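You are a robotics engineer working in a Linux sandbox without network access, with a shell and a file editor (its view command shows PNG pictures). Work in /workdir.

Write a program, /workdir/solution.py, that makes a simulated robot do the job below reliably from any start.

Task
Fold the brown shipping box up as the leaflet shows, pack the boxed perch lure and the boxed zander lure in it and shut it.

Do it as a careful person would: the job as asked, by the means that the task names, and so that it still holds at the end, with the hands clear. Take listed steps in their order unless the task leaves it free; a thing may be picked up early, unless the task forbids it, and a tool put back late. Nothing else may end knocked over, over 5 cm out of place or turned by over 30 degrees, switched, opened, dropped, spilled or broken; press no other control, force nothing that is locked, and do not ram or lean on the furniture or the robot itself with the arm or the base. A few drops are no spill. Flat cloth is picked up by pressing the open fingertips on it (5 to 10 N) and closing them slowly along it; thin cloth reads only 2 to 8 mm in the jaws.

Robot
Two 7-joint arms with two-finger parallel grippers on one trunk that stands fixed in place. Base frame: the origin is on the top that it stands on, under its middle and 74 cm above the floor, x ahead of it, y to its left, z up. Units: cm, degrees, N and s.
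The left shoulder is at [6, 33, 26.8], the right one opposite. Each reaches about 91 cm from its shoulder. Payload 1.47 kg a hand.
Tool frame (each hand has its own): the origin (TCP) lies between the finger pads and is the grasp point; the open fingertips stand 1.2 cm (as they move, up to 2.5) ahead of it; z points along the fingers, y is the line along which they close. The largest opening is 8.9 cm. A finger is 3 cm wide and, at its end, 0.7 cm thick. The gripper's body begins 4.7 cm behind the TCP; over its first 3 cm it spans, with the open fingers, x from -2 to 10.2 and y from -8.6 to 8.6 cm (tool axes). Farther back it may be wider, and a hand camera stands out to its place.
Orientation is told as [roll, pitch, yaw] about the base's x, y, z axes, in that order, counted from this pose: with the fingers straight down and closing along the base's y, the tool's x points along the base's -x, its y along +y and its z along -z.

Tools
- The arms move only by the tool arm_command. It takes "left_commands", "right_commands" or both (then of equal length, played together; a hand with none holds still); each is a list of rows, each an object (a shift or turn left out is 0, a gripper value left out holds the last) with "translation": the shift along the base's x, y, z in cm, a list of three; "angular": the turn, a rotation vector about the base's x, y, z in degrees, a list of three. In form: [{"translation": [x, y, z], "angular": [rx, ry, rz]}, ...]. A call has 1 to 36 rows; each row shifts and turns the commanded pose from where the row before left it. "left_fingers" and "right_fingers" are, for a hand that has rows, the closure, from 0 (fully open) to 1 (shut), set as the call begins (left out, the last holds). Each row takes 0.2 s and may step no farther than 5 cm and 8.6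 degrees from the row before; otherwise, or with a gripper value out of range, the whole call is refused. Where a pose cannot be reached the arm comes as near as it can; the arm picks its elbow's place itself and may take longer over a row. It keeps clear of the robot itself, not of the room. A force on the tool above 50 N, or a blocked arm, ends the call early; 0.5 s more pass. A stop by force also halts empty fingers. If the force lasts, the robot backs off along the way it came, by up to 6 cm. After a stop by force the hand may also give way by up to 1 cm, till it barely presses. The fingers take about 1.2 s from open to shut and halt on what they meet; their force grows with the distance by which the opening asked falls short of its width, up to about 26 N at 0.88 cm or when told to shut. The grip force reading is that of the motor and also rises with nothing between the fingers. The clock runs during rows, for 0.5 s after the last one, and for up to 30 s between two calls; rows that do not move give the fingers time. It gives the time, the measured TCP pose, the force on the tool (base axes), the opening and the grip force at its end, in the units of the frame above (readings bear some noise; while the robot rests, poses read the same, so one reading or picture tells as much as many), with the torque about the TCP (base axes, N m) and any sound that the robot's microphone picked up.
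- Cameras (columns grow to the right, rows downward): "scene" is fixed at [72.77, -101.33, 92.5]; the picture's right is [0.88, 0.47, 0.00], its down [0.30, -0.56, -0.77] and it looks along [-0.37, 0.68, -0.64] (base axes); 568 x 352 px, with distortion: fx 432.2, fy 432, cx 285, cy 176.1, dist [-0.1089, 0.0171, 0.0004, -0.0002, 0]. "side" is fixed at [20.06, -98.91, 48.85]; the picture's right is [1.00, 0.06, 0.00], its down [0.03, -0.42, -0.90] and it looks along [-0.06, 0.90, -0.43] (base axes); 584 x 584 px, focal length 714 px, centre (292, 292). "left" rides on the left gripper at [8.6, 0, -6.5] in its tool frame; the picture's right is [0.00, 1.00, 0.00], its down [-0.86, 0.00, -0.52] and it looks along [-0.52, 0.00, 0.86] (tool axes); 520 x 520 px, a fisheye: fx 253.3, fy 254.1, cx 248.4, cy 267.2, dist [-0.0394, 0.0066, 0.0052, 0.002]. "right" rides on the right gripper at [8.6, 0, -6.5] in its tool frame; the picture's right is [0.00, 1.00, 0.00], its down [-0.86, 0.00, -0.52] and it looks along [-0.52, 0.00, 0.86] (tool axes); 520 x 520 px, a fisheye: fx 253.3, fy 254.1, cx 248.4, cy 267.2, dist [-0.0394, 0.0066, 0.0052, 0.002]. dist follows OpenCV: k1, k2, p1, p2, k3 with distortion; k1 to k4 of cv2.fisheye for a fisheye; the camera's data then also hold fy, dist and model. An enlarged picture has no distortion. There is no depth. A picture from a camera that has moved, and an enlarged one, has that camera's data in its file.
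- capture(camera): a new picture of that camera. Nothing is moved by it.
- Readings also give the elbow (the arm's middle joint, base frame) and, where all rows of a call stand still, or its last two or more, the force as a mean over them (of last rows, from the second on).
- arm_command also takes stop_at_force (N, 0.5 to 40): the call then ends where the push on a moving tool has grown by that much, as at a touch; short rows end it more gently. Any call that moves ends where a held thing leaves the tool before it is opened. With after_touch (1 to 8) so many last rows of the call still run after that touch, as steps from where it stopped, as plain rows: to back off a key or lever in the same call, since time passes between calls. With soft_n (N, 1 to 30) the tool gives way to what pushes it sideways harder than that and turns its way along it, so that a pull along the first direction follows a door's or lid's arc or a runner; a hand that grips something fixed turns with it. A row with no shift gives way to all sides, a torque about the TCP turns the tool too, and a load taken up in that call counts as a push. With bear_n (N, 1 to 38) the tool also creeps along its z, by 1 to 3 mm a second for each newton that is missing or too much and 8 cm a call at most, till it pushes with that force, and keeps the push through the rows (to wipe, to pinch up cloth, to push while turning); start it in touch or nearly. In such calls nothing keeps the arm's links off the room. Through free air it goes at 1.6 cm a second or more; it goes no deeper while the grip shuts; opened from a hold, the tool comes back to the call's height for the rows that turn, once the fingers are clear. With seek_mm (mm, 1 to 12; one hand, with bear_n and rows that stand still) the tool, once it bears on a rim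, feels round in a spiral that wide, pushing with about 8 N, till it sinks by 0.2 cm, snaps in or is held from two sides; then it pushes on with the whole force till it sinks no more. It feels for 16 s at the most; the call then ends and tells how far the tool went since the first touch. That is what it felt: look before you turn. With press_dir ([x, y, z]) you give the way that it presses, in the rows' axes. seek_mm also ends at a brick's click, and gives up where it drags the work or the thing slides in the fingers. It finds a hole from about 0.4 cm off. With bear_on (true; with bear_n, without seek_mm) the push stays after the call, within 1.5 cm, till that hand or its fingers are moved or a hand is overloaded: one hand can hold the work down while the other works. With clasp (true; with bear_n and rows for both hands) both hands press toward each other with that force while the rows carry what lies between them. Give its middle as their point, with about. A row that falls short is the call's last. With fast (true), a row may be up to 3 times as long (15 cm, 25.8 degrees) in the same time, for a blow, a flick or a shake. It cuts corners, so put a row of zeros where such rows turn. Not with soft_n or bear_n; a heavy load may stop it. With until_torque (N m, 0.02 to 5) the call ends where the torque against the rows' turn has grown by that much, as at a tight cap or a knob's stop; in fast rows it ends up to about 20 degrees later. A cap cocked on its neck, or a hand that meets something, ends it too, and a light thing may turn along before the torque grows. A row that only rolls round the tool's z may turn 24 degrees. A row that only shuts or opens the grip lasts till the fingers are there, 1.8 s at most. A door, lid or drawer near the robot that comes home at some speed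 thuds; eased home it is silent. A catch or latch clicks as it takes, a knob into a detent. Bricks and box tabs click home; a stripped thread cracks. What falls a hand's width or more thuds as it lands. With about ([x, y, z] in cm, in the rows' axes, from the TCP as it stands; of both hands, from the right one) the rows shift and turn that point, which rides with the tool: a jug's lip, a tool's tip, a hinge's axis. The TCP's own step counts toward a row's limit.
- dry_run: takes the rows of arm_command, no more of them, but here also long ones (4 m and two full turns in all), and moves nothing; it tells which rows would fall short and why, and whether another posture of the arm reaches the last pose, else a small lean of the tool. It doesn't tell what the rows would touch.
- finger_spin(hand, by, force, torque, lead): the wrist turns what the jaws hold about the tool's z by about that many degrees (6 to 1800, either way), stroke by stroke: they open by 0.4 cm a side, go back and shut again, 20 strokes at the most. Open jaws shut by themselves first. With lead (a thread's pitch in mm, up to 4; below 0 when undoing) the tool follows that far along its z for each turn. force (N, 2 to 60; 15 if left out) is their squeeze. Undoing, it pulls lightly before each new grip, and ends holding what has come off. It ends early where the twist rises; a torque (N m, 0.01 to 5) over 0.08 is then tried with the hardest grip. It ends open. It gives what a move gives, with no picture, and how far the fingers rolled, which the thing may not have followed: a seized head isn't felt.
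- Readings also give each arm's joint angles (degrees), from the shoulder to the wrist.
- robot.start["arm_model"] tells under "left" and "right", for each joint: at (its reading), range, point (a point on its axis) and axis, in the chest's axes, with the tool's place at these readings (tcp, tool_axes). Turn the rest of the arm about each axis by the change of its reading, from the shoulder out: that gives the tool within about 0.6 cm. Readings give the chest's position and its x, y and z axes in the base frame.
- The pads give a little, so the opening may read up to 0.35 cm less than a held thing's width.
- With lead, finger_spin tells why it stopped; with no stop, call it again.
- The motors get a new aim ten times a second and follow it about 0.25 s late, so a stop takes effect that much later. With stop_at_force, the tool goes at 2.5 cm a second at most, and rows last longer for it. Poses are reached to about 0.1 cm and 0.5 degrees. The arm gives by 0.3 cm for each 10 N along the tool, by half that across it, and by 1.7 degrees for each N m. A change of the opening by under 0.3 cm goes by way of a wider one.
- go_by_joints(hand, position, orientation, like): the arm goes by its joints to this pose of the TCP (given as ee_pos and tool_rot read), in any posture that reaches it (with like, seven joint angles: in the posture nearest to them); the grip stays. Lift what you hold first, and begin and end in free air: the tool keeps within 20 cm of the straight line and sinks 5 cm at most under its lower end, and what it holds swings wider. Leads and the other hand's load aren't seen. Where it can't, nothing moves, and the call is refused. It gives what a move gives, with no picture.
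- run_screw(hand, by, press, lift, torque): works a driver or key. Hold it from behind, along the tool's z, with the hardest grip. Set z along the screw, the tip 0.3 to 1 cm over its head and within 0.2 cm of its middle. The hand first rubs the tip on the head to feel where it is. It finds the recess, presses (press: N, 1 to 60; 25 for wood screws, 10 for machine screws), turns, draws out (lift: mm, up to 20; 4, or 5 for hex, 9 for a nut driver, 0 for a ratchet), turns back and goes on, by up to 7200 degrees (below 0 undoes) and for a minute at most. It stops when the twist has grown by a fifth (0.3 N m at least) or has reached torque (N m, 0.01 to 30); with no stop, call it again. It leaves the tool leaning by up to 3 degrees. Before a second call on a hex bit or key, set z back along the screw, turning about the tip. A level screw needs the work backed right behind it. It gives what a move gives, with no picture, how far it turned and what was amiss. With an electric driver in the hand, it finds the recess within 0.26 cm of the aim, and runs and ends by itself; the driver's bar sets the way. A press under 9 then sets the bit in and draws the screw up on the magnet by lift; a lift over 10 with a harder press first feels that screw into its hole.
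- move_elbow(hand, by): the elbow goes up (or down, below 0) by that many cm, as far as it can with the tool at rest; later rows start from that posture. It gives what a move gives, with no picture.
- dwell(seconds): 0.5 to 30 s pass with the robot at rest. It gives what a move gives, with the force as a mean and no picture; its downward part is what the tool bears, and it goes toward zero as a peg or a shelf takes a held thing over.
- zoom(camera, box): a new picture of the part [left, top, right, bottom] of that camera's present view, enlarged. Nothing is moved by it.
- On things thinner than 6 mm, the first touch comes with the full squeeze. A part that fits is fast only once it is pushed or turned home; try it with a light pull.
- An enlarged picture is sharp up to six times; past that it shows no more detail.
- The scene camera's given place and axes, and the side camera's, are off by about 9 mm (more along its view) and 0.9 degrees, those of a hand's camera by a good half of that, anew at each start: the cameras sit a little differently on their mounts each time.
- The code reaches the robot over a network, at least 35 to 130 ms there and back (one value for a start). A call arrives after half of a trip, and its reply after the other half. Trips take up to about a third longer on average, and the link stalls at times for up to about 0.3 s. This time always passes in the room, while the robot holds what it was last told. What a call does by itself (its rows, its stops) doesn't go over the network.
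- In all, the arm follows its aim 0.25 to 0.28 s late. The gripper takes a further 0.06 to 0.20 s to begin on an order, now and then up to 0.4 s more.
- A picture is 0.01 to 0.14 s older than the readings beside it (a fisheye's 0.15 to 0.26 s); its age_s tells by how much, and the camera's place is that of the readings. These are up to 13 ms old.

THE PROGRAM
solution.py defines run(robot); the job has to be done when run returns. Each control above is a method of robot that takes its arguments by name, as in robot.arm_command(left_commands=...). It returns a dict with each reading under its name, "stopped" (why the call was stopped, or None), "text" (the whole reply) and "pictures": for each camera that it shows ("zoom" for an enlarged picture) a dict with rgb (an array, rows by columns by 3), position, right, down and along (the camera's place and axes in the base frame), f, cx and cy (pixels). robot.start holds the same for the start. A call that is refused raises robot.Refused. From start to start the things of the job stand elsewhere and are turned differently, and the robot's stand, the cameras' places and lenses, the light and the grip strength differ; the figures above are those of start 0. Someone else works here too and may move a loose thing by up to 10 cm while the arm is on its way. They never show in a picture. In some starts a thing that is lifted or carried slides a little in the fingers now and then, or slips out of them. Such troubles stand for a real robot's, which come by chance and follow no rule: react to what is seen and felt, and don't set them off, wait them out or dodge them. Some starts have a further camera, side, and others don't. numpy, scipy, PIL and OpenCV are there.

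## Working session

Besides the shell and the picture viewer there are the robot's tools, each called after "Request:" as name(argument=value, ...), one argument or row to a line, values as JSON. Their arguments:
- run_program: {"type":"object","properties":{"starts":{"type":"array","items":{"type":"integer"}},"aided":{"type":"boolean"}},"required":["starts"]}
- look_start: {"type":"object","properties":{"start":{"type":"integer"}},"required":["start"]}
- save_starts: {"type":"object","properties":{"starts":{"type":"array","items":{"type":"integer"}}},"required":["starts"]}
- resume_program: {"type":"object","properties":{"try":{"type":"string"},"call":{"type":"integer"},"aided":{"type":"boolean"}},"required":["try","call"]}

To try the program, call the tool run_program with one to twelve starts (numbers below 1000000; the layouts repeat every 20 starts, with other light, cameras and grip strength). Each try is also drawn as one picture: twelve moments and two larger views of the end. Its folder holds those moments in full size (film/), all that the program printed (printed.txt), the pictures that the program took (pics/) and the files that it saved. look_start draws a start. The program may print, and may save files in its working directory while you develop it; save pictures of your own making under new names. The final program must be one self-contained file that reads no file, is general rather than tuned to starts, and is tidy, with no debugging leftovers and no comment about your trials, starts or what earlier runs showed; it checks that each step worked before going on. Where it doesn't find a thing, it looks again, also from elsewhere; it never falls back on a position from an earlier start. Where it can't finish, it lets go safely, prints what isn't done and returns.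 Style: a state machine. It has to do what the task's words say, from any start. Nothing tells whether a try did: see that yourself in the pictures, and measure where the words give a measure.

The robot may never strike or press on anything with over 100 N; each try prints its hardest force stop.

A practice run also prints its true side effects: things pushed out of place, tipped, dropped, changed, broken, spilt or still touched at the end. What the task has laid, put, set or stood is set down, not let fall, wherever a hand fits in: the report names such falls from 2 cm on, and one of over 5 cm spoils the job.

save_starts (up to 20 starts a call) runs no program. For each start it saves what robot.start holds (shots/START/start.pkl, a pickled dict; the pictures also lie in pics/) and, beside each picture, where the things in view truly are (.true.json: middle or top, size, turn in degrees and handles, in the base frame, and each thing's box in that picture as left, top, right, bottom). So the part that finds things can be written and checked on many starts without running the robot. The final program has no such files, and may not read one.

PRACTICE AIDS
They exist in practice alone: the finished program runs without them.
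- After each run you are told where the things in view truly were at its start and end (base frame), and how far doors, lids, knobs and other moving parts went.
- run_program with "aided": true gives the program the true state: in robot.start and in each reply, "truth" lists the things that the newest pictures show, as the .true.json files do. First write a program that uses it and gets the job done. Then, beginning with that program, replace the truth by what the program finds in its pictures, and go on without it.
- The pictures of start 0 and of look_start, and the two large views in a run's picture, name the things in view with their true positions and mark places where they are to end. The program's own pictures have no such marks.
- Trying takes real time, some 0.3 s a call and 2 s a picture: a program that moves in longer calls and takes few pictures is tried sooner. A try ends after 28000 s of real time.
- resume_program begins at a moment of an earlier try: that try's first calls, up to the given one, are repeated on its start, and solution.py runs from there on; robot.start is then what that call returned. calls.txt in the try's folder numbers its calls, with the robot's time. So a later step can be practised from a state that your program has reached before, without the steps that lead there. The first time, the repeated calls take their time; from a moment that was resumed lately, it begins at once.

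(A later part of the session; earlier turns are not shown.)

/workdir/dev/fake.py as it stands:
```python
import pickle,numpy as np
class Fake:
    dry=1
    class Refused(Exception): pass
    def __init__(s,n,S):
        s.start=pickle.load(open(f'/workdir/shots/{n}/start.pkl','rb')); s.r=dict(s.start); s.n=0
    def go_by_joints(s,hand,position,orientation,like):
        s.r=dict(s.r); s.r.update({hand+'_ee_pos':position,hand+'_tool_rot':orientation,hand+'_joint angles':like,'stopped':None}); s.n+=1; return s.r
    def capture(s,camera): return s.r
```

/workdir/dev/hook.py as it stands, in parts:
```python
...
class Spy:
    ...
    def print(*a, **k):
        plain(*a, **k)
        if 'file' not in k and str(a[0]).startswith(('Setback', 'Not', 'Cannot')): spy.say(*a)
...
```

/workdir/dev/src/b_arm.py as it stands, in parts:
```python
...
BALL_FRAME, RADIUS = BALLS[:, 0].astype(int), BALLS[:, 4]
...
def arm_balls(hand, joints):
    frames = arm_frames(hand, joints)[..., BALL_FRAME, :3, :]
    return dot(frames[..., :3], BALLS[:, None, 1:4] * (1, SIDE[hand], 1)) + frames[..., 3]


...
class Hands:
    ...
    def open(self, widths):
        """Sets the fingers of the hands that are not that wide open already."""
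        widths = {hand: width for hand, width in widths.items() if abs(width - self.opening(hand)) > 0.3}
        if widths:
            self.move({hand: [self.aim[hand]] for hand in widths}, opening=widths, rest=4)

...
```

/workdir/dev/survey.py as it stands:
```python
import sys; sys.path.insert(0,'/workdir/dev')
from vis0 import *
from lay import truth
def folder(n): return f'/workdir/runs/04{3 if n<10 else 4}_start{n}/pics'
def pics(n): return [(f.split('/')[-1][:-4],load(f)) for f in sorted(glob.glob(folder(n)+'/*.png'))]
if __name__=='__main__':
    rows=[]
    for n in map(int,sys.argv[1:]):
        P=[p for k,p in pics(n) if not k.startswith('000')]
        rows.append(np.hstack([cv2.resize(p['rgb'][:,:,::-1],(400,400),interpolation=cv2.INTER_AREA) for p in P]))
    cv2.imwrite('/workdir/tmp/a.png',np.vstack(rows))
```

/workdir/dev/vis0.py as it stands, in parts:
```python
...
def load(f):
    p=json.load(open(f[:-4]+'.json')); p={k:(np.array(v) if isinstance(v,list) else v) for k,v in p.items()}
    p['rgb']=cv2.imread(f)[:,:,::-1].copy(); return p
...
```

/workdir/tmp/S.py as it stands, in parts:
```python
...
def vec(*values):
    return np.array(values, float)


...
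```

```bash
cd /workdir; grep -n "fold_front" runs/053_start10/log.txt; awk '$1>=205 && $1<=282' runs/053_start10/log.txt | cut -c1-200
```

```text
232:211   501 PLAY fold_front fold the front wall [0] left !. at [ 23.8  12.2 172. ] score 3.1 cpu 113
269:243   586 PLAY fold_front fold the front wall [0] left !. at [ 24.3  12.6 172.1] score 4.8 cpu 125
333:297   719 PLAY fold_front fold the front wall [0] left !. at [ 23.8   3.2 181.4] score 1.3 cpu 152
374:334   809 PLAY fold_front fold the front wall [0] left !. at [ 24.3   3.4 181.7] score 3.5 cpu 163
205   493 arm  r* tip[-9.4  0.1  3. ] F[0.1 0.7 0.3] o0.3 
206   497 arm  r* tip[-9.7  8.5  3.1] F[ 0.   0.4 -0.7] o0.3 
207   499 arm  r* tip[-9.7  8.5  3.1] F[ 0.1 -0.2  0.5] o3.6 
208   500 arm  r* tip[-9.6  8.8 14.1] F[0.6 0.1 0.2] o3.6 
209   501 dwe  
211   501 look28 [ 23.9  12.2 172. ] lbe=86 lfe=86 ls=87 rbe=86 rfe=87 rs=87
211   501 track box moved [-0.2  0.2 -0. ] error [-0.1 -0.  -0. ] quality 0.44 241 
211   501 PLAY fold_front fold the front wall [0] left !. at [ 23.8  12.2 172. ] score 3.1 cpu 113
212   506 arm  l* tip[-17.3 -22.4  33. ] F[ 1.1 -0.7 -0.4] o0.0 r* tip[-9.8  0.3 14. ] F[-0.7  0.4 -0.2] o0.0 
213   509 go_  l* tip[-29.7 -39.3  39.6] F[ 0.1  0.1 -0.2] o0.0 q[-57 -30  41 134 -67  15 -50] dq2 
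214   512 go_  l* tip[  1.  -22.5  10. ] F[ 0.1 -0.1 -0.7] o0.0 q[ -83  -36   57  154 -143  -54 -153] dq5 
215   513 go_  r* tip[-3.1  5.8 11.9] F[-0.8 -0.9  0.8] o0.0 q[ 59  -4  -1 139  20  39 142] dq1 
217   514 dwe  
219   514 look29 [ 23.9  12.2 172. ] lbe=86 lfe=86 ls=87 rbe=86 rfe=87 rs=87
219   514 track box moved [ 0.1 -0.  -0.1] error [-0.  -0.  -0.1] quality 0.46 147 
220   516 arm  l* tip[  0.9 -22.5  10. ] F[ 0.3 -0.1  0.1] o0.0 r* tip[-3.3  5.7 11.9] F[-1.  -0.3 -0.3] o0.0 
221   521 arm stop_at_force=6  r* tip[-1.7  3.4  1.1] F[ 0.1  0.2 -1.3] o0.0 
222   523 arm bear_n=34  r* tip[-1.8  3.3  0.5] F[ 6.9 10.2 33.7] o0.0 
223   524 dwe  r* tip[-1.9  3.3  0.5] F[ 4.  10.1 32.3] o0.0 
224   524 look30 [ 24.1  12.4 172. ] lbe=86 lfe=86 ls=87 rbe=86 rfe=87 rs=87
224   524 LOST the box was not found
224   524 track box moved [0. 0. 0.] error [-0.2 -0.2 -0.1] quality 0.24 56 
225   531 arm stop_at_force=6  l* tip[  0.9 -21.8   0.6] F[ 0.4 -0.6  0.7] o0.0 r tip[-1.9  3.2  0.6] F[ 3.5  8.4 33.4] o0.0 
226   533 arm stop_at_force=2  l* tip[  0.9 -21.7  -0. ] F[0.4 0.6 0.4] o0.0 r tip[-1.9  3.1  0.6] F[ 4.3  7.6 32.7] o0.0  left joints allow a turn about the tool's z of: [60.0, -320.0] stopped in row
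227   535 arm  l* tip[  0.8 -21.2   0. ] F[ 2.3 -6.4  5. ] o0.0 r tip[-1.9  3.1  0.6] F[ 3.1  7.8 32.3] o0.0 
228   543 arm  l* tip[  0.7 -16.8   9.2] F[-0.4  0.4  0.2] o0.0 r tip[-1.9  3.1  0.5] F[ 3.6  8.1 32. ] o0.0 
229   545 arm  l* tip[  0.8 -15.5  10.2] F[-0.2 -0.3  0. ] o0.0 r tip[-1.9  3.1  0.5] F[ 2.5  6.8 32. ] o0.0 
230   549 arm  l* tip[ 0.8 -8.4  9.9] F[-0.  -0.7  0.2] o0.0 r tip[-1.9  3.1  0.5] F[ 3.1  8.1 32.7] o0.0 
231   556 arm  l* tip[ 0.9 -0.9  4.3] F[ 0.1 -0.1  0.5] o0.0 r tip[-2.   3.   0.6] F[ 3.9  7.1 35.2] o0.0 
232   559 arm  l* tip[ 0.8 -1.7  2. ] F[ 0.1 -0.6  0. ] o0.0 r tip[-2.   3.   0.6] F[ 5.1  6.7 34.2] o0.0 
233   560 arm  l* tip[ 0.8 -2.2  0.8] F[ 0.3 -0.5  0.8] o0.0 r tip[-2.   3.   0.6] F[ 4.2  7.3 34.5] o0.0 
234   567 arm  l* tip[ 0.8 -5.6  1.3] F[-0.6 -0.1 -0.2] o0.0 r tip[-2.   3.   0.6] F[ 3.7  6.6 33.7] o0.0 
235   571 arm stop_at_force=8  l* tip[ 0.8 -7.4  1.4] F[-0.7  0.  -0.6] o0.0 r tip[-2.   2.9  0.6] F[ 4.6  6.6 34.1] o0.0 
236   575 arm  l* tip[ 0.8 -6.7  0.5] F[ 0.3 -0.9 -0.1] o0.0 r tip[-2.   2.9  0.6] F[ 3.5  6.5 33.8] o0.0 
237   578 arm  l* tip[ 0.8 -8.7  7.5] F[ 0.  -0.2  0.9] o0.0 r tip[-2.   2.9  0.5] F[ 2.8  5.5 33.5] o0.0 
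238   582 arm  l* tip[ 0.9 -8.7  5.6] F[0.6 0.7 0.2] o0.0 r tip[-2.   2.9  0.5] F[ 4.1  6.4 32.5] o0.0 
239   583 arm  l* tip[  1.  -10.4  11.9] F[-1.4  0.2 -1.2] o0.0 r tip[-2.   2.9  0.5] F[ 3.6  5.9 33.5] o0.0 
240   584 arm  r* tip[-3.1  5.7 10.3] F[-0.7 -0.1 -0.5] o0.0 
241   586 dwe  
243   586 look31 [ 24.3  12.6 172. ] lbe=84 lfe=86 ls=87 rbe=86 rfe=87 rs=87
243   586 measure fw 8/0 iw 90/0
243   586 LOST the box was not found
243   586 track box moved [0. 0. 0.] error [-0.   0.   0.1] quality -0.00 192 
243   586 Not done yet: fold the front wall.
243   586 PLAY fold_front fold the front wall [0] left !. at [ 24.3  12.6 172.1] score 4.8 cpu 125
244   596 go_  l* tip[  1.  -22.5  10. ] F[ 0.1  0.2 -0.3] o0.0 q[ -88  -38   60  153 -140  -56 -158] dq1 
245   597 go_  r* tip[-3.2  5.7 11.9] F[ 0.1 -0.2 -0.3] o0.0 q[ 57  -3   1 138  19  39 141] dq1 
247   598 dwe  
249   598 look32 [ 24.3  12.6 172. ] lbe=84 lfe=86 ls=87 rbe=86 rfe=87 rs=87
249   598 LOST the box was not found
249   598 track box moved [0. 0. 0.] error [-0.   0.   0.1] quality 0.12 126 
250   602 arm  l* tip[  1.  -22.5  10. ] F[ 0.3 -1.3 -0.5] o0.0 r* tip[-3.1  5.7 11.9] F[-0.3  0.2 -0.3] o0.0 
251   607 arm stop_at_force=6  r* tip[-1.6  3.2  1.1] F[ 1.1 -0.4 -0.1] o0.0 
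252   609 arm bear_n=34  r* tip[-1.7  3.2  0.5] F[ 5.1 11.7 33.4] o0.0 
253   610 dwe  r* tip[-1.7  3.2  0.5] F[ 5.6 10.6 32.9] o0.0 
254   610 look33 [ 24.3  12.8 172. ] lbe=84 lfe=86 ls=87 rbe=86 rfe=87 rs=87
254   610 LOST the box was not found
254   610 track box moved [0. 0. 0.] error [-0.  -0.2  0.1] quality -0.63 35 
255   617 arm stop_at_force=6  l* tip[  1.1 -21.8   0.6] F[0.4 0.9 0.1] o0.0 r tip[-1.7  3.1  0.5] F[ 3.2  8.4 34.2] o0.0 
256   619 arm stop_at_force=2  l* tip[  1.  -21.8   0. ] F[-0.6  0.3  0. ] o0.0 r tip[-1.8  3.1  0.5] F[ 4.2  8.3 33.5] o0.0  left joints allow a turn about the tool's z of: [60.0, -330.0] stopped in 
257   621 arm  l* tip[  0.9 -21.1   0. ] F[ 3.4 -9.   4.4] o0.0 r tip[-1.8  3.   0.5] F[ 3.   8.  33.1] o0.0 
258   629 arm  l* tip[  0.9 -16.8   9.2] F[-0.6 -3.1  1.8] o0.0 r tip[-1.8  3.   0.5] F[ 2.4  7.9 32.4] o0.0 
259   630 arm  l* tip[  1.  -15.5  10.3] F[-1.1 -2.2  1.7] o0.0 r tip[-1.8  3.   0.5] F[ 2.8  7.5 32.8] o0.0 
260   634 arm  l* tip[ 1.  -8.4 10. ] F[-0.1 -1.4  1.5] o0.0 r tip[-1.8  3.   0.5] F[ 3.   7.4 32. ] o0.0 
261   642 arm  l* tip[ 0.8 -0.7  4.4] F[0.  0.  3.6] o0.0 r tip[-1.8  3.   0.5] F[ 2.4  7.  32.5] o0.0 
262   644 arm  l* tip[ 0.9 -1.5  2.2] F[-1.1  2.2  1.6] o0.0 r tip[-1.8  3.   0.5] F[ 2.6  6.  32.8] o0.0 
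263   646 arm  l* tip[ 0.9 -1.9  0.9] F[0.6 2.8 1.8] o0.0 r tip[-1.8  2.9  0.5] F[ 2.8  6.6 32.4] o0.0 
264   652 arm  l* tip[ 0.7 -4.7  1.6] F[-1.  16.9  3.2] o0.0 r tip[-1.9  2.   0.6] F[ 0.9 -5.8 34.1] o0.0 
265   654 arm stop_at_force=8  l* tip[ 0.7 -5.   1.6] F[-0.4  1.3 -0.1] o0.0 r tip[-1.9  1.9  0.6] F[ 2.9 -8.  33.7] o0.0  left joints allow a turn about the tool's z of: [100.0, -160.0] stopped in ro
266   658 arm  l* tip[ 1.1 -4.4  0.6] F[1.  1.1 0.2] o0.0 r tip[-1.9  1.9  0.6] F[ 2.5 -7.7 33.1] o0.0 
267   661 arm  l* tip[ 1.2 -6.4  7.2] F[-0.4 -0.3 -0.2] o0.0 r tip[-1.9  1.9  0.6] F[ 2.8 -6.6 34.6] o0.0 
268   664 arm  l* tip[ 1.2 -6.4  5.5] F[-0.1  0.6 -0.4] o0.0 r tip[-1.9  2.   0.6] F[ 1.9 -6.8 35. ] o0.0 
269   666 arm  l* tip[  1.3 -10.1  11.9] F[ 0.4 -0.1 -0.3] o0.0 r tip[-1.9  2.   0.6] F[ 3.4 -5.9 35. ] o0.0 
270   666 arm  r* tip[-2.   2.2  0.7] F[-0.5  0.5  2.7] o0.0  right joints allow a turn about the tool's z of: [50.0, -360.0] stops so far: 1, the hardest at 50 N stopped in row 2 (right hand): the fo
270   666 Setback: stopped in row 2 (right hand): the force on the tool passed its limit at 50 N (the readings are from after the stop); the commanded pose is now the measured one.
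271   667 dwe  r* tip[-2.   2.2  0.7] F[0.1 1.5 3.2] o0.0 
272   668 arm  l* tip[  1.3 -10.2  14.6] F[-0.3  0.1  0.9] o0.0 r tip[-2.   2.2  0.7] F[-1.   0.1  2.3] o0.0 
273   672 arm  r* tip[-1.9  2.3 14.6] F[-0.1 -0.1 -0.6] o0.0 
274   672 dwe  
276   672 look34 [ 24.9  13.8 170. ] fw=41 iw=42 lbe=84 lfe=86 ls=87 rbe=86 rfe=88 rs=87 wt=46
276   672 LOST the box was not found
276   672 track box moved [0. 0. 0.] error [-0.6 -1.2  2.1] quality -0.26 220 BIG
276   672 CHEATED
277   676 dwe  
279   676 look35 [ 24.9  13.8 170. ] fw=41 iw=42 lbe=84 lfe=86 ls=87 rbe=86 rfe=88 rs=87 wt=46
279   676 measure fw 42/41 iw -3/42
279   676 LOST the box was not found
279   676 track box moved [0. 0. 0.] error [ 0.1  0.1 -0.3] quality 0.34 167 
279   676 Not done yet: fold the front wall.
279   676 PLAY slide_box   right .. at [ 25.   13.9 169.7] score 7.2 cpu 147
280   692 go_  r* tip[-9.4 -0.1 12.1] F[0.2 0.3 0.1] o0.0 q[ 57  17   1 109   0  54 158] dq1 
281   693 go_  l* tip[-11.4 -15.8  15.2] F[-0.   0.2 -0.3] o0.0 q[ -56  -38   50  148 -132  -39 -100] dq3 
282   695 go_  l* tip[-23.2 -33.5  39.2] F[-0.7  0.5 -0.1] o0.0 q[-50 -43  43 143 -52  22 -29] dq1 
```

```bash
cd /workdir; awk '$1==188' runs/053_start15/log.txt; awk '$1==265' runs/053_start10/log.txt; cat dev/xh.py dev/x3.py; cat runs/052_start15/printed.txt | head -80 | cut -c1-200
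```

```text
188   462 arm stop_at_force=8  l tip[-1.   2.4  0.6] F[ 0.8 -8.1 32.5] o0.0 r* tip[ 1.2 -4.7  1.5] F[-0.7  0.3  1. ] o0.0  right joints allow a turn about the tool's z of: [50.0, -340.0] stopped in row 4 (right hand): the force on the tool changed by as much as was asked; the commanded pose now lies on the row's line, as far along as the tool got
265   654 arm stop_at_force=8  l* tip[ 0.7 -5.   1.6] F[-0.4  1.3 -0.1] o0.0 r tip[-1.9  1.9  0.6] F[ 2.9 -8.  33.7] o0.0  left joints allow a turn about the tool's z of: [100.0, -160.0] stopped in row 4 (left hand): the force on the tool changed by as much as was asked; the commanded pose now lies on the row's line, as far along as the tool got
class Lab:
    def __init__(s, robot, cam='left'):
        s.spy = Spy(robot); s.hands = Hands(s.spy); s.cam = cam
        for c in ('left', 'right', 'scene'): s.hands.call('capture', camera=c)
        s.box = Thing('box', BLANK, s.spy.place(), angles=s.spy.angles()); s.spy.frame = s.box.pose; s.inv = np.linalg.inv(s.box.pose)
    def go(s, hand, *poses, **k): return s.hands.move({hand: s.box.pose @ np.array(poses)}, **k)
    def st(s, tag, hand, corner=0, names=('front wall', 'wall top', 'inner wall')):
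        s.hands.call('capture', camera=s.cam); a = s.spy.angles(); o = s.hands.opening(hand)
        tip = position(s.inv @ s.hands.pose(hand) @ shift(vec(corner * PAD, 0, tip_ahead(o)))); R = s.inv[:3, :3]
        print(s.spy.n, tag, np.round(tip, 2).tolist(), 'F', R @ s.hands.force(hand), 'other', R @ s.hands.force(OTHER[hand]), *[f'{short(n)}={a.get(n, np.nan):.0f}' for n in names],
              'box', np.round(apply(s.inv, vec(s.spy.truth['brown shipping box']['centre']))[0], 1), s.hands.heard); s.hands.heard = ''
def run(robot):
    L = Lab(robot); h = 'right'; at = beside(vec(1, -6.65, 0), -Y)
    L.st('start', h, 1)
    L.go(h, at(-3.1, .65, 8, 1), step=.3); L.st('low', h, 1)
    for r, z, lean in ((-2.5, .7, 6), (-1.8, 1.1, 2), (-1.1, 1.3, 0), (-.5, 1.4, 0), (0, 1.5, 0), (.5, 1.55, 0), (.9, 1.6, 0)):
        L.go(h, at(r, z, lean, 1), step=.1, rest=2); L.st(f'p{r}', h, 1)
    for r in (.4, -.1, -.6, -1.4):
        L.go(h, at(r, 1.6, 0, 1), step=.2, rest=2); L.st(f'b{r}', h, 1)
    L.go(h, at(-2.2, 2.5, 6, 1), at(-2.2, 7.5, 6, 1), at(0, 7.5, corner=0), step=1); L.st('over', h)
    for z in (6.6, 6.3, 6, 5.7):
        L.go(h, at(0, z, corner=0), step=.15, rest=2); L.st(f'z{z}', h)
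    L.go(h, at(0, 8, corner=0)); L.st('up', h)
4 start [0.7, -3.98, 1.25] F [0.2 3.1 1.5] other [-6.2  4.4 31.5] fw=90 wt=98 iw=61 box [0.  0.  0.1] 
6 low [1.1, -3.64, 0.63] F [-0.2  2.1  1.4] other [-5.5  3.2 30.9] fw=90 wt=97 iw=61 box [0.  0.  0.1] 
8 p-2.5 [1.07, -4.05, 0.77] F [-0.4  3.8 -0.1] other [-5.4  3.6 32. ] fw=89 wt=97 iw=65 box [0.  0.  0.1] 
10 p-1.8 [1.06, -4.41, 1.08] F [ 0.6 10.   0.4] other [-4.7  1.1 32.8] fw=89 wt=96 iw=66 box [-0.  -0.2  0.1] 
12 p-1.1 [1.03, -4.88, 1.34] F [-1.  13.7 -0.6] other [-1.1 -2.4 32. ] fw=89 wt=94 iw=68 box [-0.  -0.5  0.1] 
14 p-0.5 [1.02, -5.41, 1.49] F [-2.2 14.1 -0.9] other [-1.6 -3.5 33.1] fw=89 wt=86 iw=79 box [ 0.  -0.7  0.1] 
16 p0 [1.01, -5.83, 1.54] F [-4.  14.9 -0.4] other [-0.3 -6.5 31.6] fw=89 wt=78 iw=91 box [ 0.  -0.8  0.1] 
18 p0.5 [1.02, -6.28, 1.57] F [-4.  17.2 -0.5] other [-0.7 -6.  34.1] fw=89 wt=72 iw=102 box [ 0.  -0.8  0.1] 
20 p0.9 [1.05, -6.85, 1.6] F [-3.1 14.8  1. ] other [ 0.3 -7.1 34.3] fw=90 wt=71 iw=110 box [ 0.  -0.9  0.1] 
22 b0.4 [1.05, -6.85, 1.55] F [-0.5  6.2  0.7] other [ 0.5 -6.5 32.2] fw=90 wt=75 iw=105 box [ 0.  -0.9  0.1] 
24 b-0.1 [1.26, -6.65, 1.58] F [-0.2  0.2 -0.7] other [ 0.5 -7.4 33.2] fw=90 wt=78 iw=101 box [ 0.  -0.9  0.1] 
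26 b-0.6 [1.21, -6.09, 1.65] F [-1.4  0.3  0. ] other [ 0.4 -7.7 33.6] fw=90 wt=78 iw=101 box [ 0.  -0.9  0.1] 
28 b-1.4 [1.17, -5.31, 1.64] F [ 0.1 -0.3  1.2] other [ 0.8 -7.5 34.1] fw=90 wt=78 iw=101 box [ 0.  -0.9  0.1] 
30 over [1.26, -6.69, 7.41] F [0.5 0.7 0.5] other [ 0.2 -7.5 33.4] fw=90 wt=79 iw=101 box [ 0.  -0.8  0.1] 
32 z6.6 [1.26, -6.75, 6.52] F [ 0.   0.3 -0.3] other [-0.5 -7.3 34.9] fw=90 wt=79 iw=100 box [ 0.  -0.8  0.1] 
34 z6.3 [1.28, -6.7, 6.47] F [-1.3 -0.6  5.1] other [ 0.2 -7.2 34.3] fw=90 wt=81 iw=98 box [ 0.  -0.8  0.1] click, click
36 z6 [1.28, -6.63, 6.43] F [-4.8 -1.1 12.3] other [-0.7 -6.3 33.5] fw=90 wt=81 iw=98 box [ 0.  -0.8  0.1] 
38 z5.7 [1.3, -6.61, 6.36] F [-8.3 -0.7 18.4] other [-0.1 -7.  34.6] fw=90 wt=87 iw=92 box [ 0.  -0.8  0.1] 
40 up [1.16, -6.7, 8.01] F [ 0.4 -0.4  0.2] other [ 0.2 -5.6 33.8] fw=90 wt=87 iw=92 box [ 0.  -0.8  0.1] 
```

```bash
cd /workdir; grep -nE "PLAY|Setback|Cannot|REFUSED|dry_run|stops so far" runs/053_start0/log.txt | cut -c1-330; echo; grep -nE "PLAY|Setback|Cannot|REFUSED|dry_run|stops so far" runs/053_start5/log.txt | cut -c1-330
```

```text
13: 14    22 PLAY crease raise the left side [4] right !. at [ 17.7 -16.7 180.1] score 1.0 cpu 10
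35: 36    76 arm  l tip[2.6 0.3 0.7] F[-0.  -1.7  2.9] o0.0 r* tip[-9.2  0.2  6.1] F[-0.9  1.1  6.8] o0.0  right joints allow a turn about the tool's z of: [50.0, -340.0] stops so far: 1, the hardest at 52 N stopped in row 14 (right hand): the force on the tool passed its limit at 52 N (the readings are from after the stop); the
36: 36    76 Setback: stopped in row 14 (right hand): the force on the tool passed its limit at 52 N (the readings are from after the stop); the commanded pose is now the measured one.
39: 39    83 arm  r* tip[-9.3  0.4 10.2] F[ 0.5  0.1 -0.4] o0.0  right hand out of reach, approached as far as the arm can: row 5 (row 5: joint 3, 7 at its end (1 is at the shoulder); short by 1.2 cm and 1.0 degrees) right joints allow a turn about the tool's z of: [0.0, -350.0] stops so far: 1, the hardest at 52 N
40: 39    83 Setback: the right hand cannot go there.
42: 41    85 arm  r* tip[-9.4  0.5 11.1] F[-0.6  0.8  0. ] o0.0  right hand out of reach, approached as far as the arm can: row 2 (row 2: joint 3, 7 at its end (1 is at the shoulder); short by 1.2 cm and 0.0 degrees) right joints allow a turn about the tool's z of: [0.0, -350.0] stops so far: 1, the hardest at 52 N
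43: 41    85 Setback: the right hand cannot go there.
45: 43    87 arm  r* tip[-9.5  0.6 12.2] F[1.3 0.7 0.5] o0.0  right hand out of reach, approached as far as the arm can: row 2 (row 2: joint 3, 7 at its end (1 is at the shoulder); short by 1.3 cm and 1.0 degrees) right joints allow a turn about the tool's z of: [0.0, -350.0] stops so far: 1, the hardest at 52 N
46: 43    87 Setback: the right hand cannot go there.
48: 45    89 arm  r* tip[-9.4  0.7 13.6] F[0.  0.  0.1] o0.0  right hand out of reach, approached as far as the arm can: row 3 (row 3: joint 3, 7 at its end (1 is at the shoulder); short by 1.0 cm and 1.0 degrees) right joints allow a turn about the tool's z of: [0.0, -360.0] stops so far: 1, the hardest at 52 N
49: 45    89 Setback: the right hand cannot go there.
62: 53    96 Cannot go on: dev limit.

10: 11    18 PLAY drag_blank   left .. at [  9.2 -15.1 356.2] score 2.1 cpu 22
26: 27    69 PLAY drag_blank   left .. at [ 18.6 -11.3 367.1] score 7.6 cpu 36
40: 41   107 PLAY drag_blank   right .. at [ 24.2  -1.6 369.7] score 8.0 cpu 47
57: 58   148 PLAY crease raise the right side [4] left .. at [ 24.6   7.1 370.3] score 4.7 cpu 51
84: 83   201 PLAY slide_box   right .. at [ 24.7   7.3 370.5] score 6.5 cpu 73
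94: 94   244 arm  r* tip[15.7  3.7  2.7] F[-5.5 -0.1  7.5] o2.1  right joints allow a turn about the tool's z of: [170.0, -240.0] stops so far: 1, the hardest at 50 N stopped in row 19 (right hand): the force on the tool passed its limit at 50 N (the readings are from after the stop); the commanded pose is now the measured one
95: 94   244 Setback: stopped in row 19 (right hand): the force on the tool passed its limit at 50 N (the readings are from after the stop); the commanded pose is now the measured one.
103: 99   249 PLAY crease raise the left side [5] left !. at [ 30.5  19.5 292. ] score 4.7 cpu 80
105:101   259 go_  l* tip[-7.5 19.5 32.1] F[ 0.5 -0.9 -1.2] o0.7 q[-26 -21  24 118   1  77  50] dq87  stops so far: 2, the hardest at 50 N stopped (left hand): the force on the tool passed its limit at 50 N (the readings are from after the stop); the commanded pose is now the measured one
106:101   259 Setback: stopped (left hand): the force on the tool passed its limit at 50 N (the readings are from after the stop); the commanded pose is now the measured one.
117:109   265 PLAY crease raise the left side [5] left !. at [ 31.2  19.5 292.8] score 4.8 cpu 86
119:111   274 go_  l* tip[-11.5  25.   34.1] F[ 0.9 -2.5  0.8] o0.0 q[-33 -23  31 122 -13  64  35] dq74  stops so far: 3, the hardest at 50 N stopped (left hand): the force on the tool passed its limit at 50 N (the readings are from after the stop); the commanded pose is now the measured one
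120:111   274 Setback: stopped (left hand): the force on the tool passed its limit at 50 N (the readings are from after the stop); the commanded pose is now the measured one.
130:118   278 Cannot go on: dev limit.
```

```bash
cd /workdir; sed -n 13,38p runs/053_start0/log.txt | cut -c1-250; echo; sed -n 84,121p runs/053_start5/log.txt | cut -c1-250; ls runs/053_start5 runs/053_start5/film; cat runs/053_start5/calls.txt | sed -n 92,103p | cut -c1-300
```

```text
 14    22 PLAY crease raise the left side [4] right !. at [ 17.7 -16.7 180.1] score 1.0 cpu 10
 15    33 arm  l* tip[-12.3 -31.7  29. ] F[ 0.   0.1 -0.4] o0.0 r* tip[-12.3  -1.7  29. ] F[0.5 0.5 0.3] o0.0 
 16    37 go_  r* tip[-45.5   9.4  39. ] F[-0.6 -0.4 -0.1] o0.0 q[-51 -27  57 128 -50  19   0] dq2 
 17    40 go_  r* tip[-18.6   0.   10.2] F[0.7 0.6 0.6] o0.0 q[ -96  -37   92  133 -120  -64  139] dq2 
 18    44 go_  l* tip[ 2.5 -2.9 11.9] F[ 0.1 -0.7 -0.7] o0.0 q[ 69  -1   9 138   6  30 -16] dq9 
 20    45 dwe  
 22    45 look3 [ 17.8 -16.6 180. ] 
 22    45 track box moved [ 0.   0.  -0.1] error [-0.1 -0.1  0.1] quality 0.89 244 
 23    46 arm  l* tip[ 2.5 -2.9 12. ] F[-0.3 -0.4  0.8] o0.0 r* tip[-18.6  -0.   10.2] F[-0.6 -0.1  0.9] o0.0 
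 24    51 arm stop_at_force=6  l* tip[ 2.5 -0.2  1.3] F[ 0.3 -0.5 -0.2] o0.0 
 25    54 arm bear_n=22  l* tip[2.5 0.  0.6] F[ 2.5 -7.8 23.3] o0.0 
 26    55 dwe  l* tip[2.4 0.  0.6] F[ 1.4 -7.2 23. ] o0.0 
 27    55 look4 [ 17.8 -16.7 180. ] 
 27    55 track box moved [ 0.1 -0.2  0.1] error [ 0.1 -0.2  0.2] quality 0.95 129 
 28    59 arm stop_at_force=6  l tip[2.4 0.  0.6] F[ 3.  -7.1 22.3] o0.0 r* tip[-17.8   0.2   0.7] F[ 0.1 -0.1 -0.3] o0.0 
 29    62 arm stop_at_force=2  l tip[2.4 0.  0.6] F[ 2.4 -7.3 23.3] o0.0 r* tip[-18.    0.2   0.1] F[0.2 0.9 0.5] o0.0  right joints allow a turn about the tool's z of: [50.0, -330.0] stopped in row 8 (right hand): the force on the tool changed by as
 30    64 arm  l tip[2.4 0.1 0.6] F[ 2.5 -8.2 22.4] o0.0 r* tip[-17.1   0.1   0.1] F[-2.6  0.7  2.2] o0.0 
 31    65 arm  l tip[2.5 0.1 0.6] F[ 2.9 -7.  22.1] o0.0 r* tip[-17.1   0.1   0.1] F[-7.4  0.3  0.3] o0.0 
 32    66 arm  l tip[2.5 0.1 0.6] F[ 2.5 -7.5 22.9] o0.0 r* tip[-17.1   0.1   0.1] F[-9.8  0.   1.6] o0.0 
 33    67 arm  l tip[2.5 0.2 0.6] F[ 3.  -5.  21.1] o0.0 r* tip[-16.9   0.2   0.2] F[-9.9  0.5  1.1] o0.0 
 34    68 arm  l tip[2.5 0.2 0.6] F[ 2.6 -4.2 20.1] o0.0 r* tip[-16.9   0.2   0.2] F[-10.3   1.2  -0.5] o0.0 
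 35    73 arm  l tip[2.7 0.3 0.6] F[ 3.8 -5.5 23.1] o0.0 r* tip[-14.8   0.2   4.5] F[-14.6   3.5  10.2] o0.0 
 36    76 arm  l tip[2.6 0.3 0.7] F[-0.  -1.7  2.9] o0.0 r* tip[-9.2  0.2  6.1] F[-0.9  1.1  6.8] o0.0  right joints allow a turn about the tool's z of: [50.0, -340.0] stops so far: 1, the hardest at 52 N stopped in row 14 (right hand): the force on 
 36    76 Setback: stopped in row 14 (right hand): the force on the tool passed its limit at 52 N (the readings are from after the stop); the commanded pose is now the measured one.
 37    77 dwe  r* tip[-9.2  0.2  6.1] F[-0.6  1.9  7.2] o0.0 
 38    80 arm  l* tip[ 2.8  0.2 14.7] F[ 0.7 -0.2  0.4] o0.0 r tip[-9.2  0.1  6.1] F[-0.3  1.6  7.7] o0.0 

 83   201 PLAY slide_box   right .. at [ 24.7   7.3 370.5] score 6.5 cpu 73
 84   225 go_  l* tip[23.4 20.2 32.6] F[ -1.6 -10.2  -6.8] o0.0 q[-31 -21  27 115   9  84  56] dq2 
 85   227 go_  l tip[23.3 20.3 32.7] F[ -1.4 -10.3  -5.5] o0.0 r* tip[ 9.4 -0.  12.1] F[-0.2 -0.6  0.1] o0.0 q[ 54  12   2 117   0  52 -44] dq2 
 86   230 arm  l* tip[23.3 20.3 34. ] F[-0.2  0.3  0.6] o8.9 r* tip[ 9.4 -0.  12.1] F[-0.5 -0.5  0.3] o3.6 
 88   231 dwe  
 90   231 look12 [24.6  7.2 10. ] rbe=-12 rfe=-12 rs=84
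 90   231 track box moved [ 0.  -0.  -0.1] error [0.1 0.1 0.5] quality 0.78 224 
 91   233 arm  r* tip[ 9.4 -0.  12.1] F[-0.9 -0.3  0.1] o3.6 
 92   237 arm stop_at_force=6  r* tip[ 9.4 -0.   3.1] F[ 0.3 -0.4  0.4] o3.6 
 93   240 arm  r* tip[9.4 0.  3.1] F[-0.4  0.2 -1.1] o0.3 
 94   244 arm  r* tip[15.7  3.7  2.7] F[-5.5 -0.1  7.5] o2.1  right joints allow a turn about the tool's z of: [170.0, -240.0] stops so far: 1, the hardest at 50 N stopped in row 19 (right hand): the force on the tool passed its limit at 50 N (the re
 94   244 Setback: stopped in row 19 (right hand): the force on the tool passed its limit at 50 N (the readings are from after the stop); the commanded pose is now the measured one.
 95   245 dwe  r* tip[15.7  3.7  2.7] F[-5.4 -0.2  6.7] o2.1 
 96   248 arm  r* tip[16.   3.3 14.2] F[ 0.1 -0.   0.3] o0.3 
 97   249 dwe  
 99   249 look13 [ 30.5  19.5 -68. ] rfe=-11 rs=70
 99   249 LOST the box was not found
 99   249 track box moved [0. 0. 0.] error [ -5.8 -12.2  78.5] quality -0.78 226 BIG
 99   249 CHEATED
 99   249 PLAY crease raise the left side [5] left !. at [ 30.5  19.5 292. ] score 4.7 cpu 80
100   258 arm  l* tip[-6.1 16.9 32.7] F[ 0.1 -0.7 -0.1] o0.0 r* tip[ 9.1  6.3 14.2] F[-0.9  0.1 -0.5] o0.3 
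101   259 go_  l* tip[-7.5 19.5 32.1] F[ 0.5 -0.9 -1.2] o0.7 q[-26 -21  24 118   1  77  50] dq87  stops so far: 2, the hardest at 50 N stopped (left hand): the force on the tool passed its limit at 50 N (the readings are from after the stop); the com
101   259 Setback: stopped (left hand): the force on the tool passed its limit at 50 N (the readings are from after the stop); the commanded pose is now the measured one.
102   260 dwe  
103   262 arm  r* tip[ 9.1  6.3 14.2] F[-0.4  1.2  0.5] o3.0 
104   263 dwe  
106   263 look14 [ 31.   19.5 -67. ] rbe=-2 rfe=-10 rs=73
106   263 track box moved [ 0.7 -0.   0.8] error [ 0.2 -0.  -0.2] quality 0.64 290 
107   265 dwe  
109   265 look15 [ 31.   19.5 -67. ] rbe=-2 rfe=-10 rs=73
109   265 measure ls 0/1
109   265 track box moved [-0. -0.  0.] error [ 0.2 -0.  -0.2] quality 0.64 290 
109   265 Not done yet: raise the left side.
109   265 PLAY crease raise the left side [5] left !. at [ 31.2  19.5 292.8] score 4.8 cpu 86
110   273 arm  r* tip[ 8.8  5.5 14.2] F[-0.9  0.2  0. ] o0.0 
111   274 go_  l* tip[-11.5  25.   34.1] F[ 0.9 -2.5  0.8] o0.0 q[-33 -23  31 122 -13  64  35] dq74  stops so far: 3, the hardest at 50 N stopped (left hand): the force on the tool passed its limit at 50 N (the readings are from after the stop); the 
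111   274 Setback: stopped (left hand): the force on the tool passed its limit at 50 N (the readings are from after the stop); the commanded pose is now the measured one.
112   275 dwe  
runs/053_start5:
calls.txt
film
film.png
log.txt
look001.pkl
look002.pkl
look003.pkl
look004.pkl
look005.pkl
look006.pkl
look007.pkl
look008.pkl
look009.pkl
look010.pkl
look011.pkl
look012.pkl
look013.pkl
look014.pkl
look015.pkl
look016.pkl
look017.pkl
look018.pkl
pics
printed.txt
solution.py

runs/053_start5/film:
00_0s.png
01_13s.png
02_50s.png
03_66s.png
04_96s.png
05_121s.png
06_145s.png
07_166s.png
08_190s.png
09_225s.png
10_258s.png
11_284s.png
92 236.9 s arm_command
93 239.7 s arm_command
94 243.9 s arm_command
95 245.0 s dwell
96 247.6 s arm_command
97 248.7 s dwell
98 248.8 s capture
99 248.9 s capture
100 257.6 s arm_command
101 258.8 s go_by_joints
102 259.9 s dwell
103 261.9 s arm_command
```

View /workdir/runs/053_start5/film/10_258s.png

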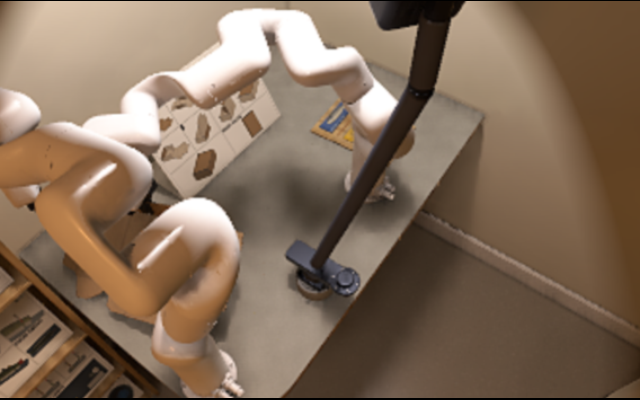

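View /workdir/runs/053_start5/film.png

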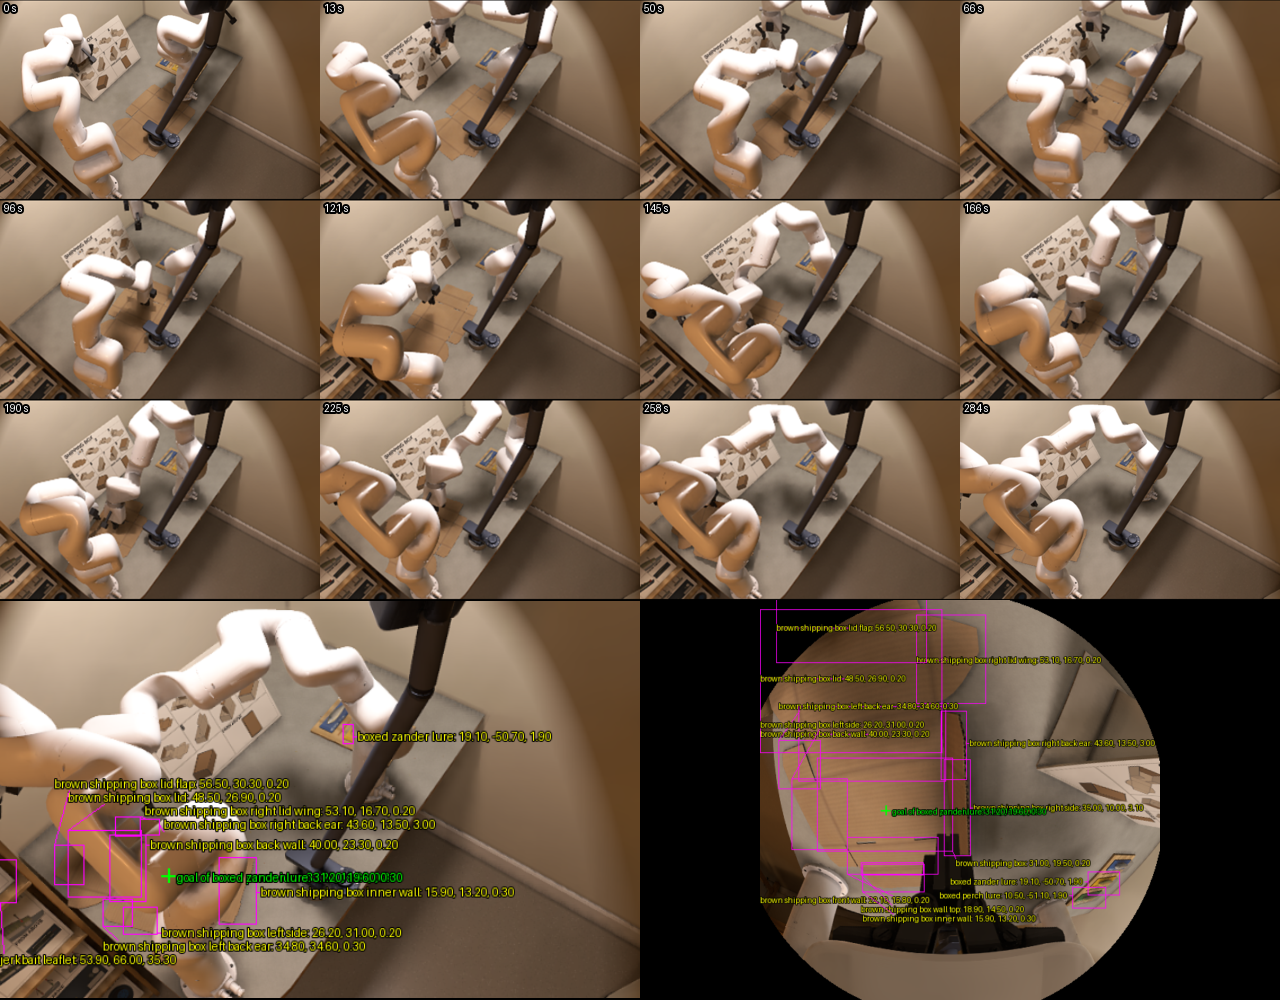

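```bash
cd /workdir; cat dev/offline.py | head -60; cat dev/build.sh; cat > dev/r1.py <<'E'
import sys; sys.path.insert(0,'dev')
from offline import *
np.set_printoptions(precision=1, suppress=True, linewidth=200)
for q in ([-31,-21,27,115,9,84,56],[-26,-21,24,118,1,77,50],[-33,-23,31,122,-13,64,35]):
    b=arm_balls('left',vec(*q)); print(q); print(np.c_[b,RADIUS,b[:,1]+RADIUS][:22].T)
E
python3 dev/r1.py
```

```text
import sys,json,glob,pickle,time,importlib,numpy as np,cv2
sys.path.insert(0,'/workdir/dev')
import survey
src='\n\n'.join(open(f).read() for f in sorted(glob.glob('/workdir/dev/src/*.py')))
open('/workdir/tmp/S.py','w').write(src); sys.path.insert(0,'/workdir/tmp')
import S
from S import *
from fake import Fake
def survey_setup(n):
    """pictures of the survey run with a stand-in for the readings"""
    R=Fake(n,S); hands=Hands(R); room=Room(hands); eyes=Eyes(hands,room)
    P=[(k,p) for k,p in survey.pics(n) if not k.startswith('000')]
    out=[]
    for i,(pt,d,lean) in enumerate((((33,19,29),(1,0,0),0),((30,15,29),(-.9,-.44,0),-28))):
        r=dict(R.start)
        for h in SIDE:
            pose=finger(vec(*pt)*(1,SIDE[h],1),unit(vec(*d)*(1,SIDE[h],1)),lean)
            r[h+'_ee_pos']=position(pose); r[h+'_tool_rot']=Rotation.from_matrix((pose@FINGERS_DOWN)[:3,:3]).as_euler('xyz',degrees=True); r[h+'_joint angles']=joints_for(h,pose,35,1)
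        hands.reading=r
        for k,p in P[2*i:2*i+2]: out.append(Picture(p,k[4:],hands,eyes))
    eyes.learn_table_colour(out)
    return hands,room,eyes,out
def draw(picture,things,s=1):
    im=np.clip(np.asarray(picture.shot['rgb'])[:,:,::-1]*1.4,0,255).astype('u1'); im[picture.clear==0]//=2; im[picture.clear==0,0]+=60
    im=cv2.resize(im,None,fx=s,fy=s,interpolation=cv2.INTER_CUBIC)
    for t in things:
        e=Edges(t,picture,0.35); a=e.agreement()
        for p,k,o in zip(e.pixels+e.rim[:,None]*e.normals,a,e.outward):
            cv2.circle(im,tuple(np.round((p+.5)*s-.5).astype(int).tolist()),1,((0,255,0) if o else (255,255,0)) if k>0 else (0,0,255),-1)
    return im
def true_box(T):
    b=T['brown shipping box']; c=vec(*b['centre'][:2]); yaw=b['yaw']; num=den=0
    for name,(u,v) in {'left side':(-12.45,0),'right side':(12.45,0),'inner wall':(0,-16.45),'lid':(0,18.9),'lid flap':(0,27.7)}.items():
        t=T.get('brown shipping box '+name)
        if t and t['centre'][2]<0.3:
            d=vec(*t['centre'][:2])-c; w=u*u+v*v; num+=w*wrap(math.degrees(math.atan2(d[1],d[0])-math.atan2(v,u))-yaw); den+=w
    return vec(*c,yaw+(num/den if den else 0))
#!/bin/bash
cd /workdir; python3 - "$@" <<'P'
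import sys,glob
open('solution.py','w').write('\n\n'.join(open(f).read().strip('\n')+'\n' for f in sorted(glob.glob('dev/src/*.py'))+sys.argv[1:]))
P
python3 -m py_compile solution.py && wc -l solution.py
[-31, -21, 27, 115, 9, 84, 56]
[[ 6.  10.1  7.   1.7 -2.   1.4  2.  10.  15.8 25.9 36.4 37.1 44.3 44.3 44.3 46.1 42.5 46.9 41.6 42.3 48.5 44.3]
 [33.  26.1 24.3 30.4 28.2 33.7 27.3 34.1 28.1 29.3 33.5 27.5 31.4 31.4 31.5 30.6 32.4 30.1 32.9 27.6 39.7 31.5]
 [26.8 26.8 36.1 39.9 51.1 56.8 55.7 62.4 62.  61.  59.9 59.8 59.8 53.8 50.1 46.1 46.1 41.1 41.1 45.2 43.5 37.6]
 [ 6.5  5.2  4.8  5.8  5.5  5.2  5.2  4.6  5.5  5.5  4.5  4.5  4.5  4.2  4.   3.4  3.4  2.8  2.8  2.2  2.4  2.2]
 [39.5 31.3 29.1 36.2 33.7 38.9 32.5 38.7 33.6 34.8 38.  32.  35.9 35.6 35.5 34.  35.8 32.9 35.7 29.8 42.1 33.7]]
[-26, -21, 24, 118, 1, 77, 50]
[[ 6.   9.5  6.3  1.5 -2.4  1.2  1.6 10.1 15.6 25.7 36.3 36.7 44.1 44.5 44.7 46.6 43.4 47.7 42.9 42.5 50.6 45.6]
 [33.  25.8 24.2 30.8 28.9 34.4 27.9 34.6 28.5 29.3 33.1 27.2 30.6 31.4 31.9 31.2 33.6 31.3 34.8 29.  40.  33.5]
 [26.8 26.8 36.1 39.9 51.1 56.7 55.8 62.  61.5 60.  58.7 58.  58.9 53.  49.3 45.3 45.4 40.3 40.5 43.8 44.  37. ]
 [ 6.5  5.2  4.8  5.8  5.5  5.2  5.2  4.6  5.5  5.5  4.5  4.5  4.5  4.2  4.   3.4  3.4  2.8  2.8  2.2  2.4  2.2]
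 [39.5 31.  29.  36.6 34.4 39.6 33.1 39.2 34.  34.8 37.6 31.7 35.1 35.6 35.9 34.6 37.  34.1 37.6 31.2 42.4 35.7]]
[-33, -23, 31, 122, -13, 64, 35]
[[ 6.  10.4  7.1  1.4 -2.5  0.9  1.4 10.1 15.7 25.7 36.3 36.4 43.8 45.1 45.9 47.9 45.6 49.6 46.2 43.5 54.6 48.6]
 [33.  26.3 24.2 30.  27.5 32.6 26.3 32.8 26.8 27.9 31.9 26.4 28.6 31.  32.5 32.6 35.7 33.8 38.5 32.5 39.5 37.6]
 [26.8 26.8 36.  39.7 50.7 56.7 55.4 61.4 60.3 58.2 57.2 54.7 57.5 52.2 48.9 44.9 45.8 40.3 41.6 42.8 46.7 37.8]
 [ 6.5  5.2  4.8  5.8  5.5  5.2  5.2  4.6  5.5  5.5  4.5  4.5  4.5  4.2  4.   3.4  3.4  2.8  2.8  2.2  2.4  2.2]
 [39.5 31.5 29.  35.8 33.  37.8 31.5 37.4 32.3 33.4 36.4 30.9 33.1 35.2 36.5 36.  39.1 36.6 41.3 34.7 41.9 39.8]]
```

```bash
cd /workdir; ls runs/053_start5/pics | head -20; ls shots 2>/dev/null | head -30; ls shots/5 shots/5/pics 2>/dev/null; cat > dev/r2.py <<'E'
import sys,pickle,cv2,numpy as np
d=sys.argv[1]; ims=[]
for n in sys.argv[2:]:
    L=pickle.load(open(f'{d}/look{int(n):03d}.pkl','rb'))
    for h,s in L['shots']:
        im=cv2.imdecode(s['rgb'],1)[:,:,::-1]; ims.append(np.clip(im*1.3,0,255).astype('u1'))
while len(ims)%2: ims.append(ims[0]*0)
cv2.imwrite('tmp/a.png',np.vstack([np.hstack(ims[i:i+2]) for i in range(0,len(ims),2)]))
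E
python3 dev/r2.py runs/053_start5 1 2
```

```text
000_left.json
000_left.png
000_right.json
000_right.png
000_scene.json
000_scene.png
000_side.json
000_side.png
006_left.json
006_left.png
007_right.json
007_right.png
012_left.json
012_left.png
013_right.json
013_right.png
022_left.json
022_left.png
023_right.json
023_right.png
0
1
10
11
12
13
14
15
16
17
18
19
2
3
4
5
6
7
8
9
shots/5:
pics
start.pkl

shots/5/pics:
000_left.json
000_left.png
000_left.true.json
000_right.json
000_right.png
000_right.true.json
000_scene.json
000_scene.png
000_scene.true.json
000_side.json
000_side.png
000_side.true.json
```

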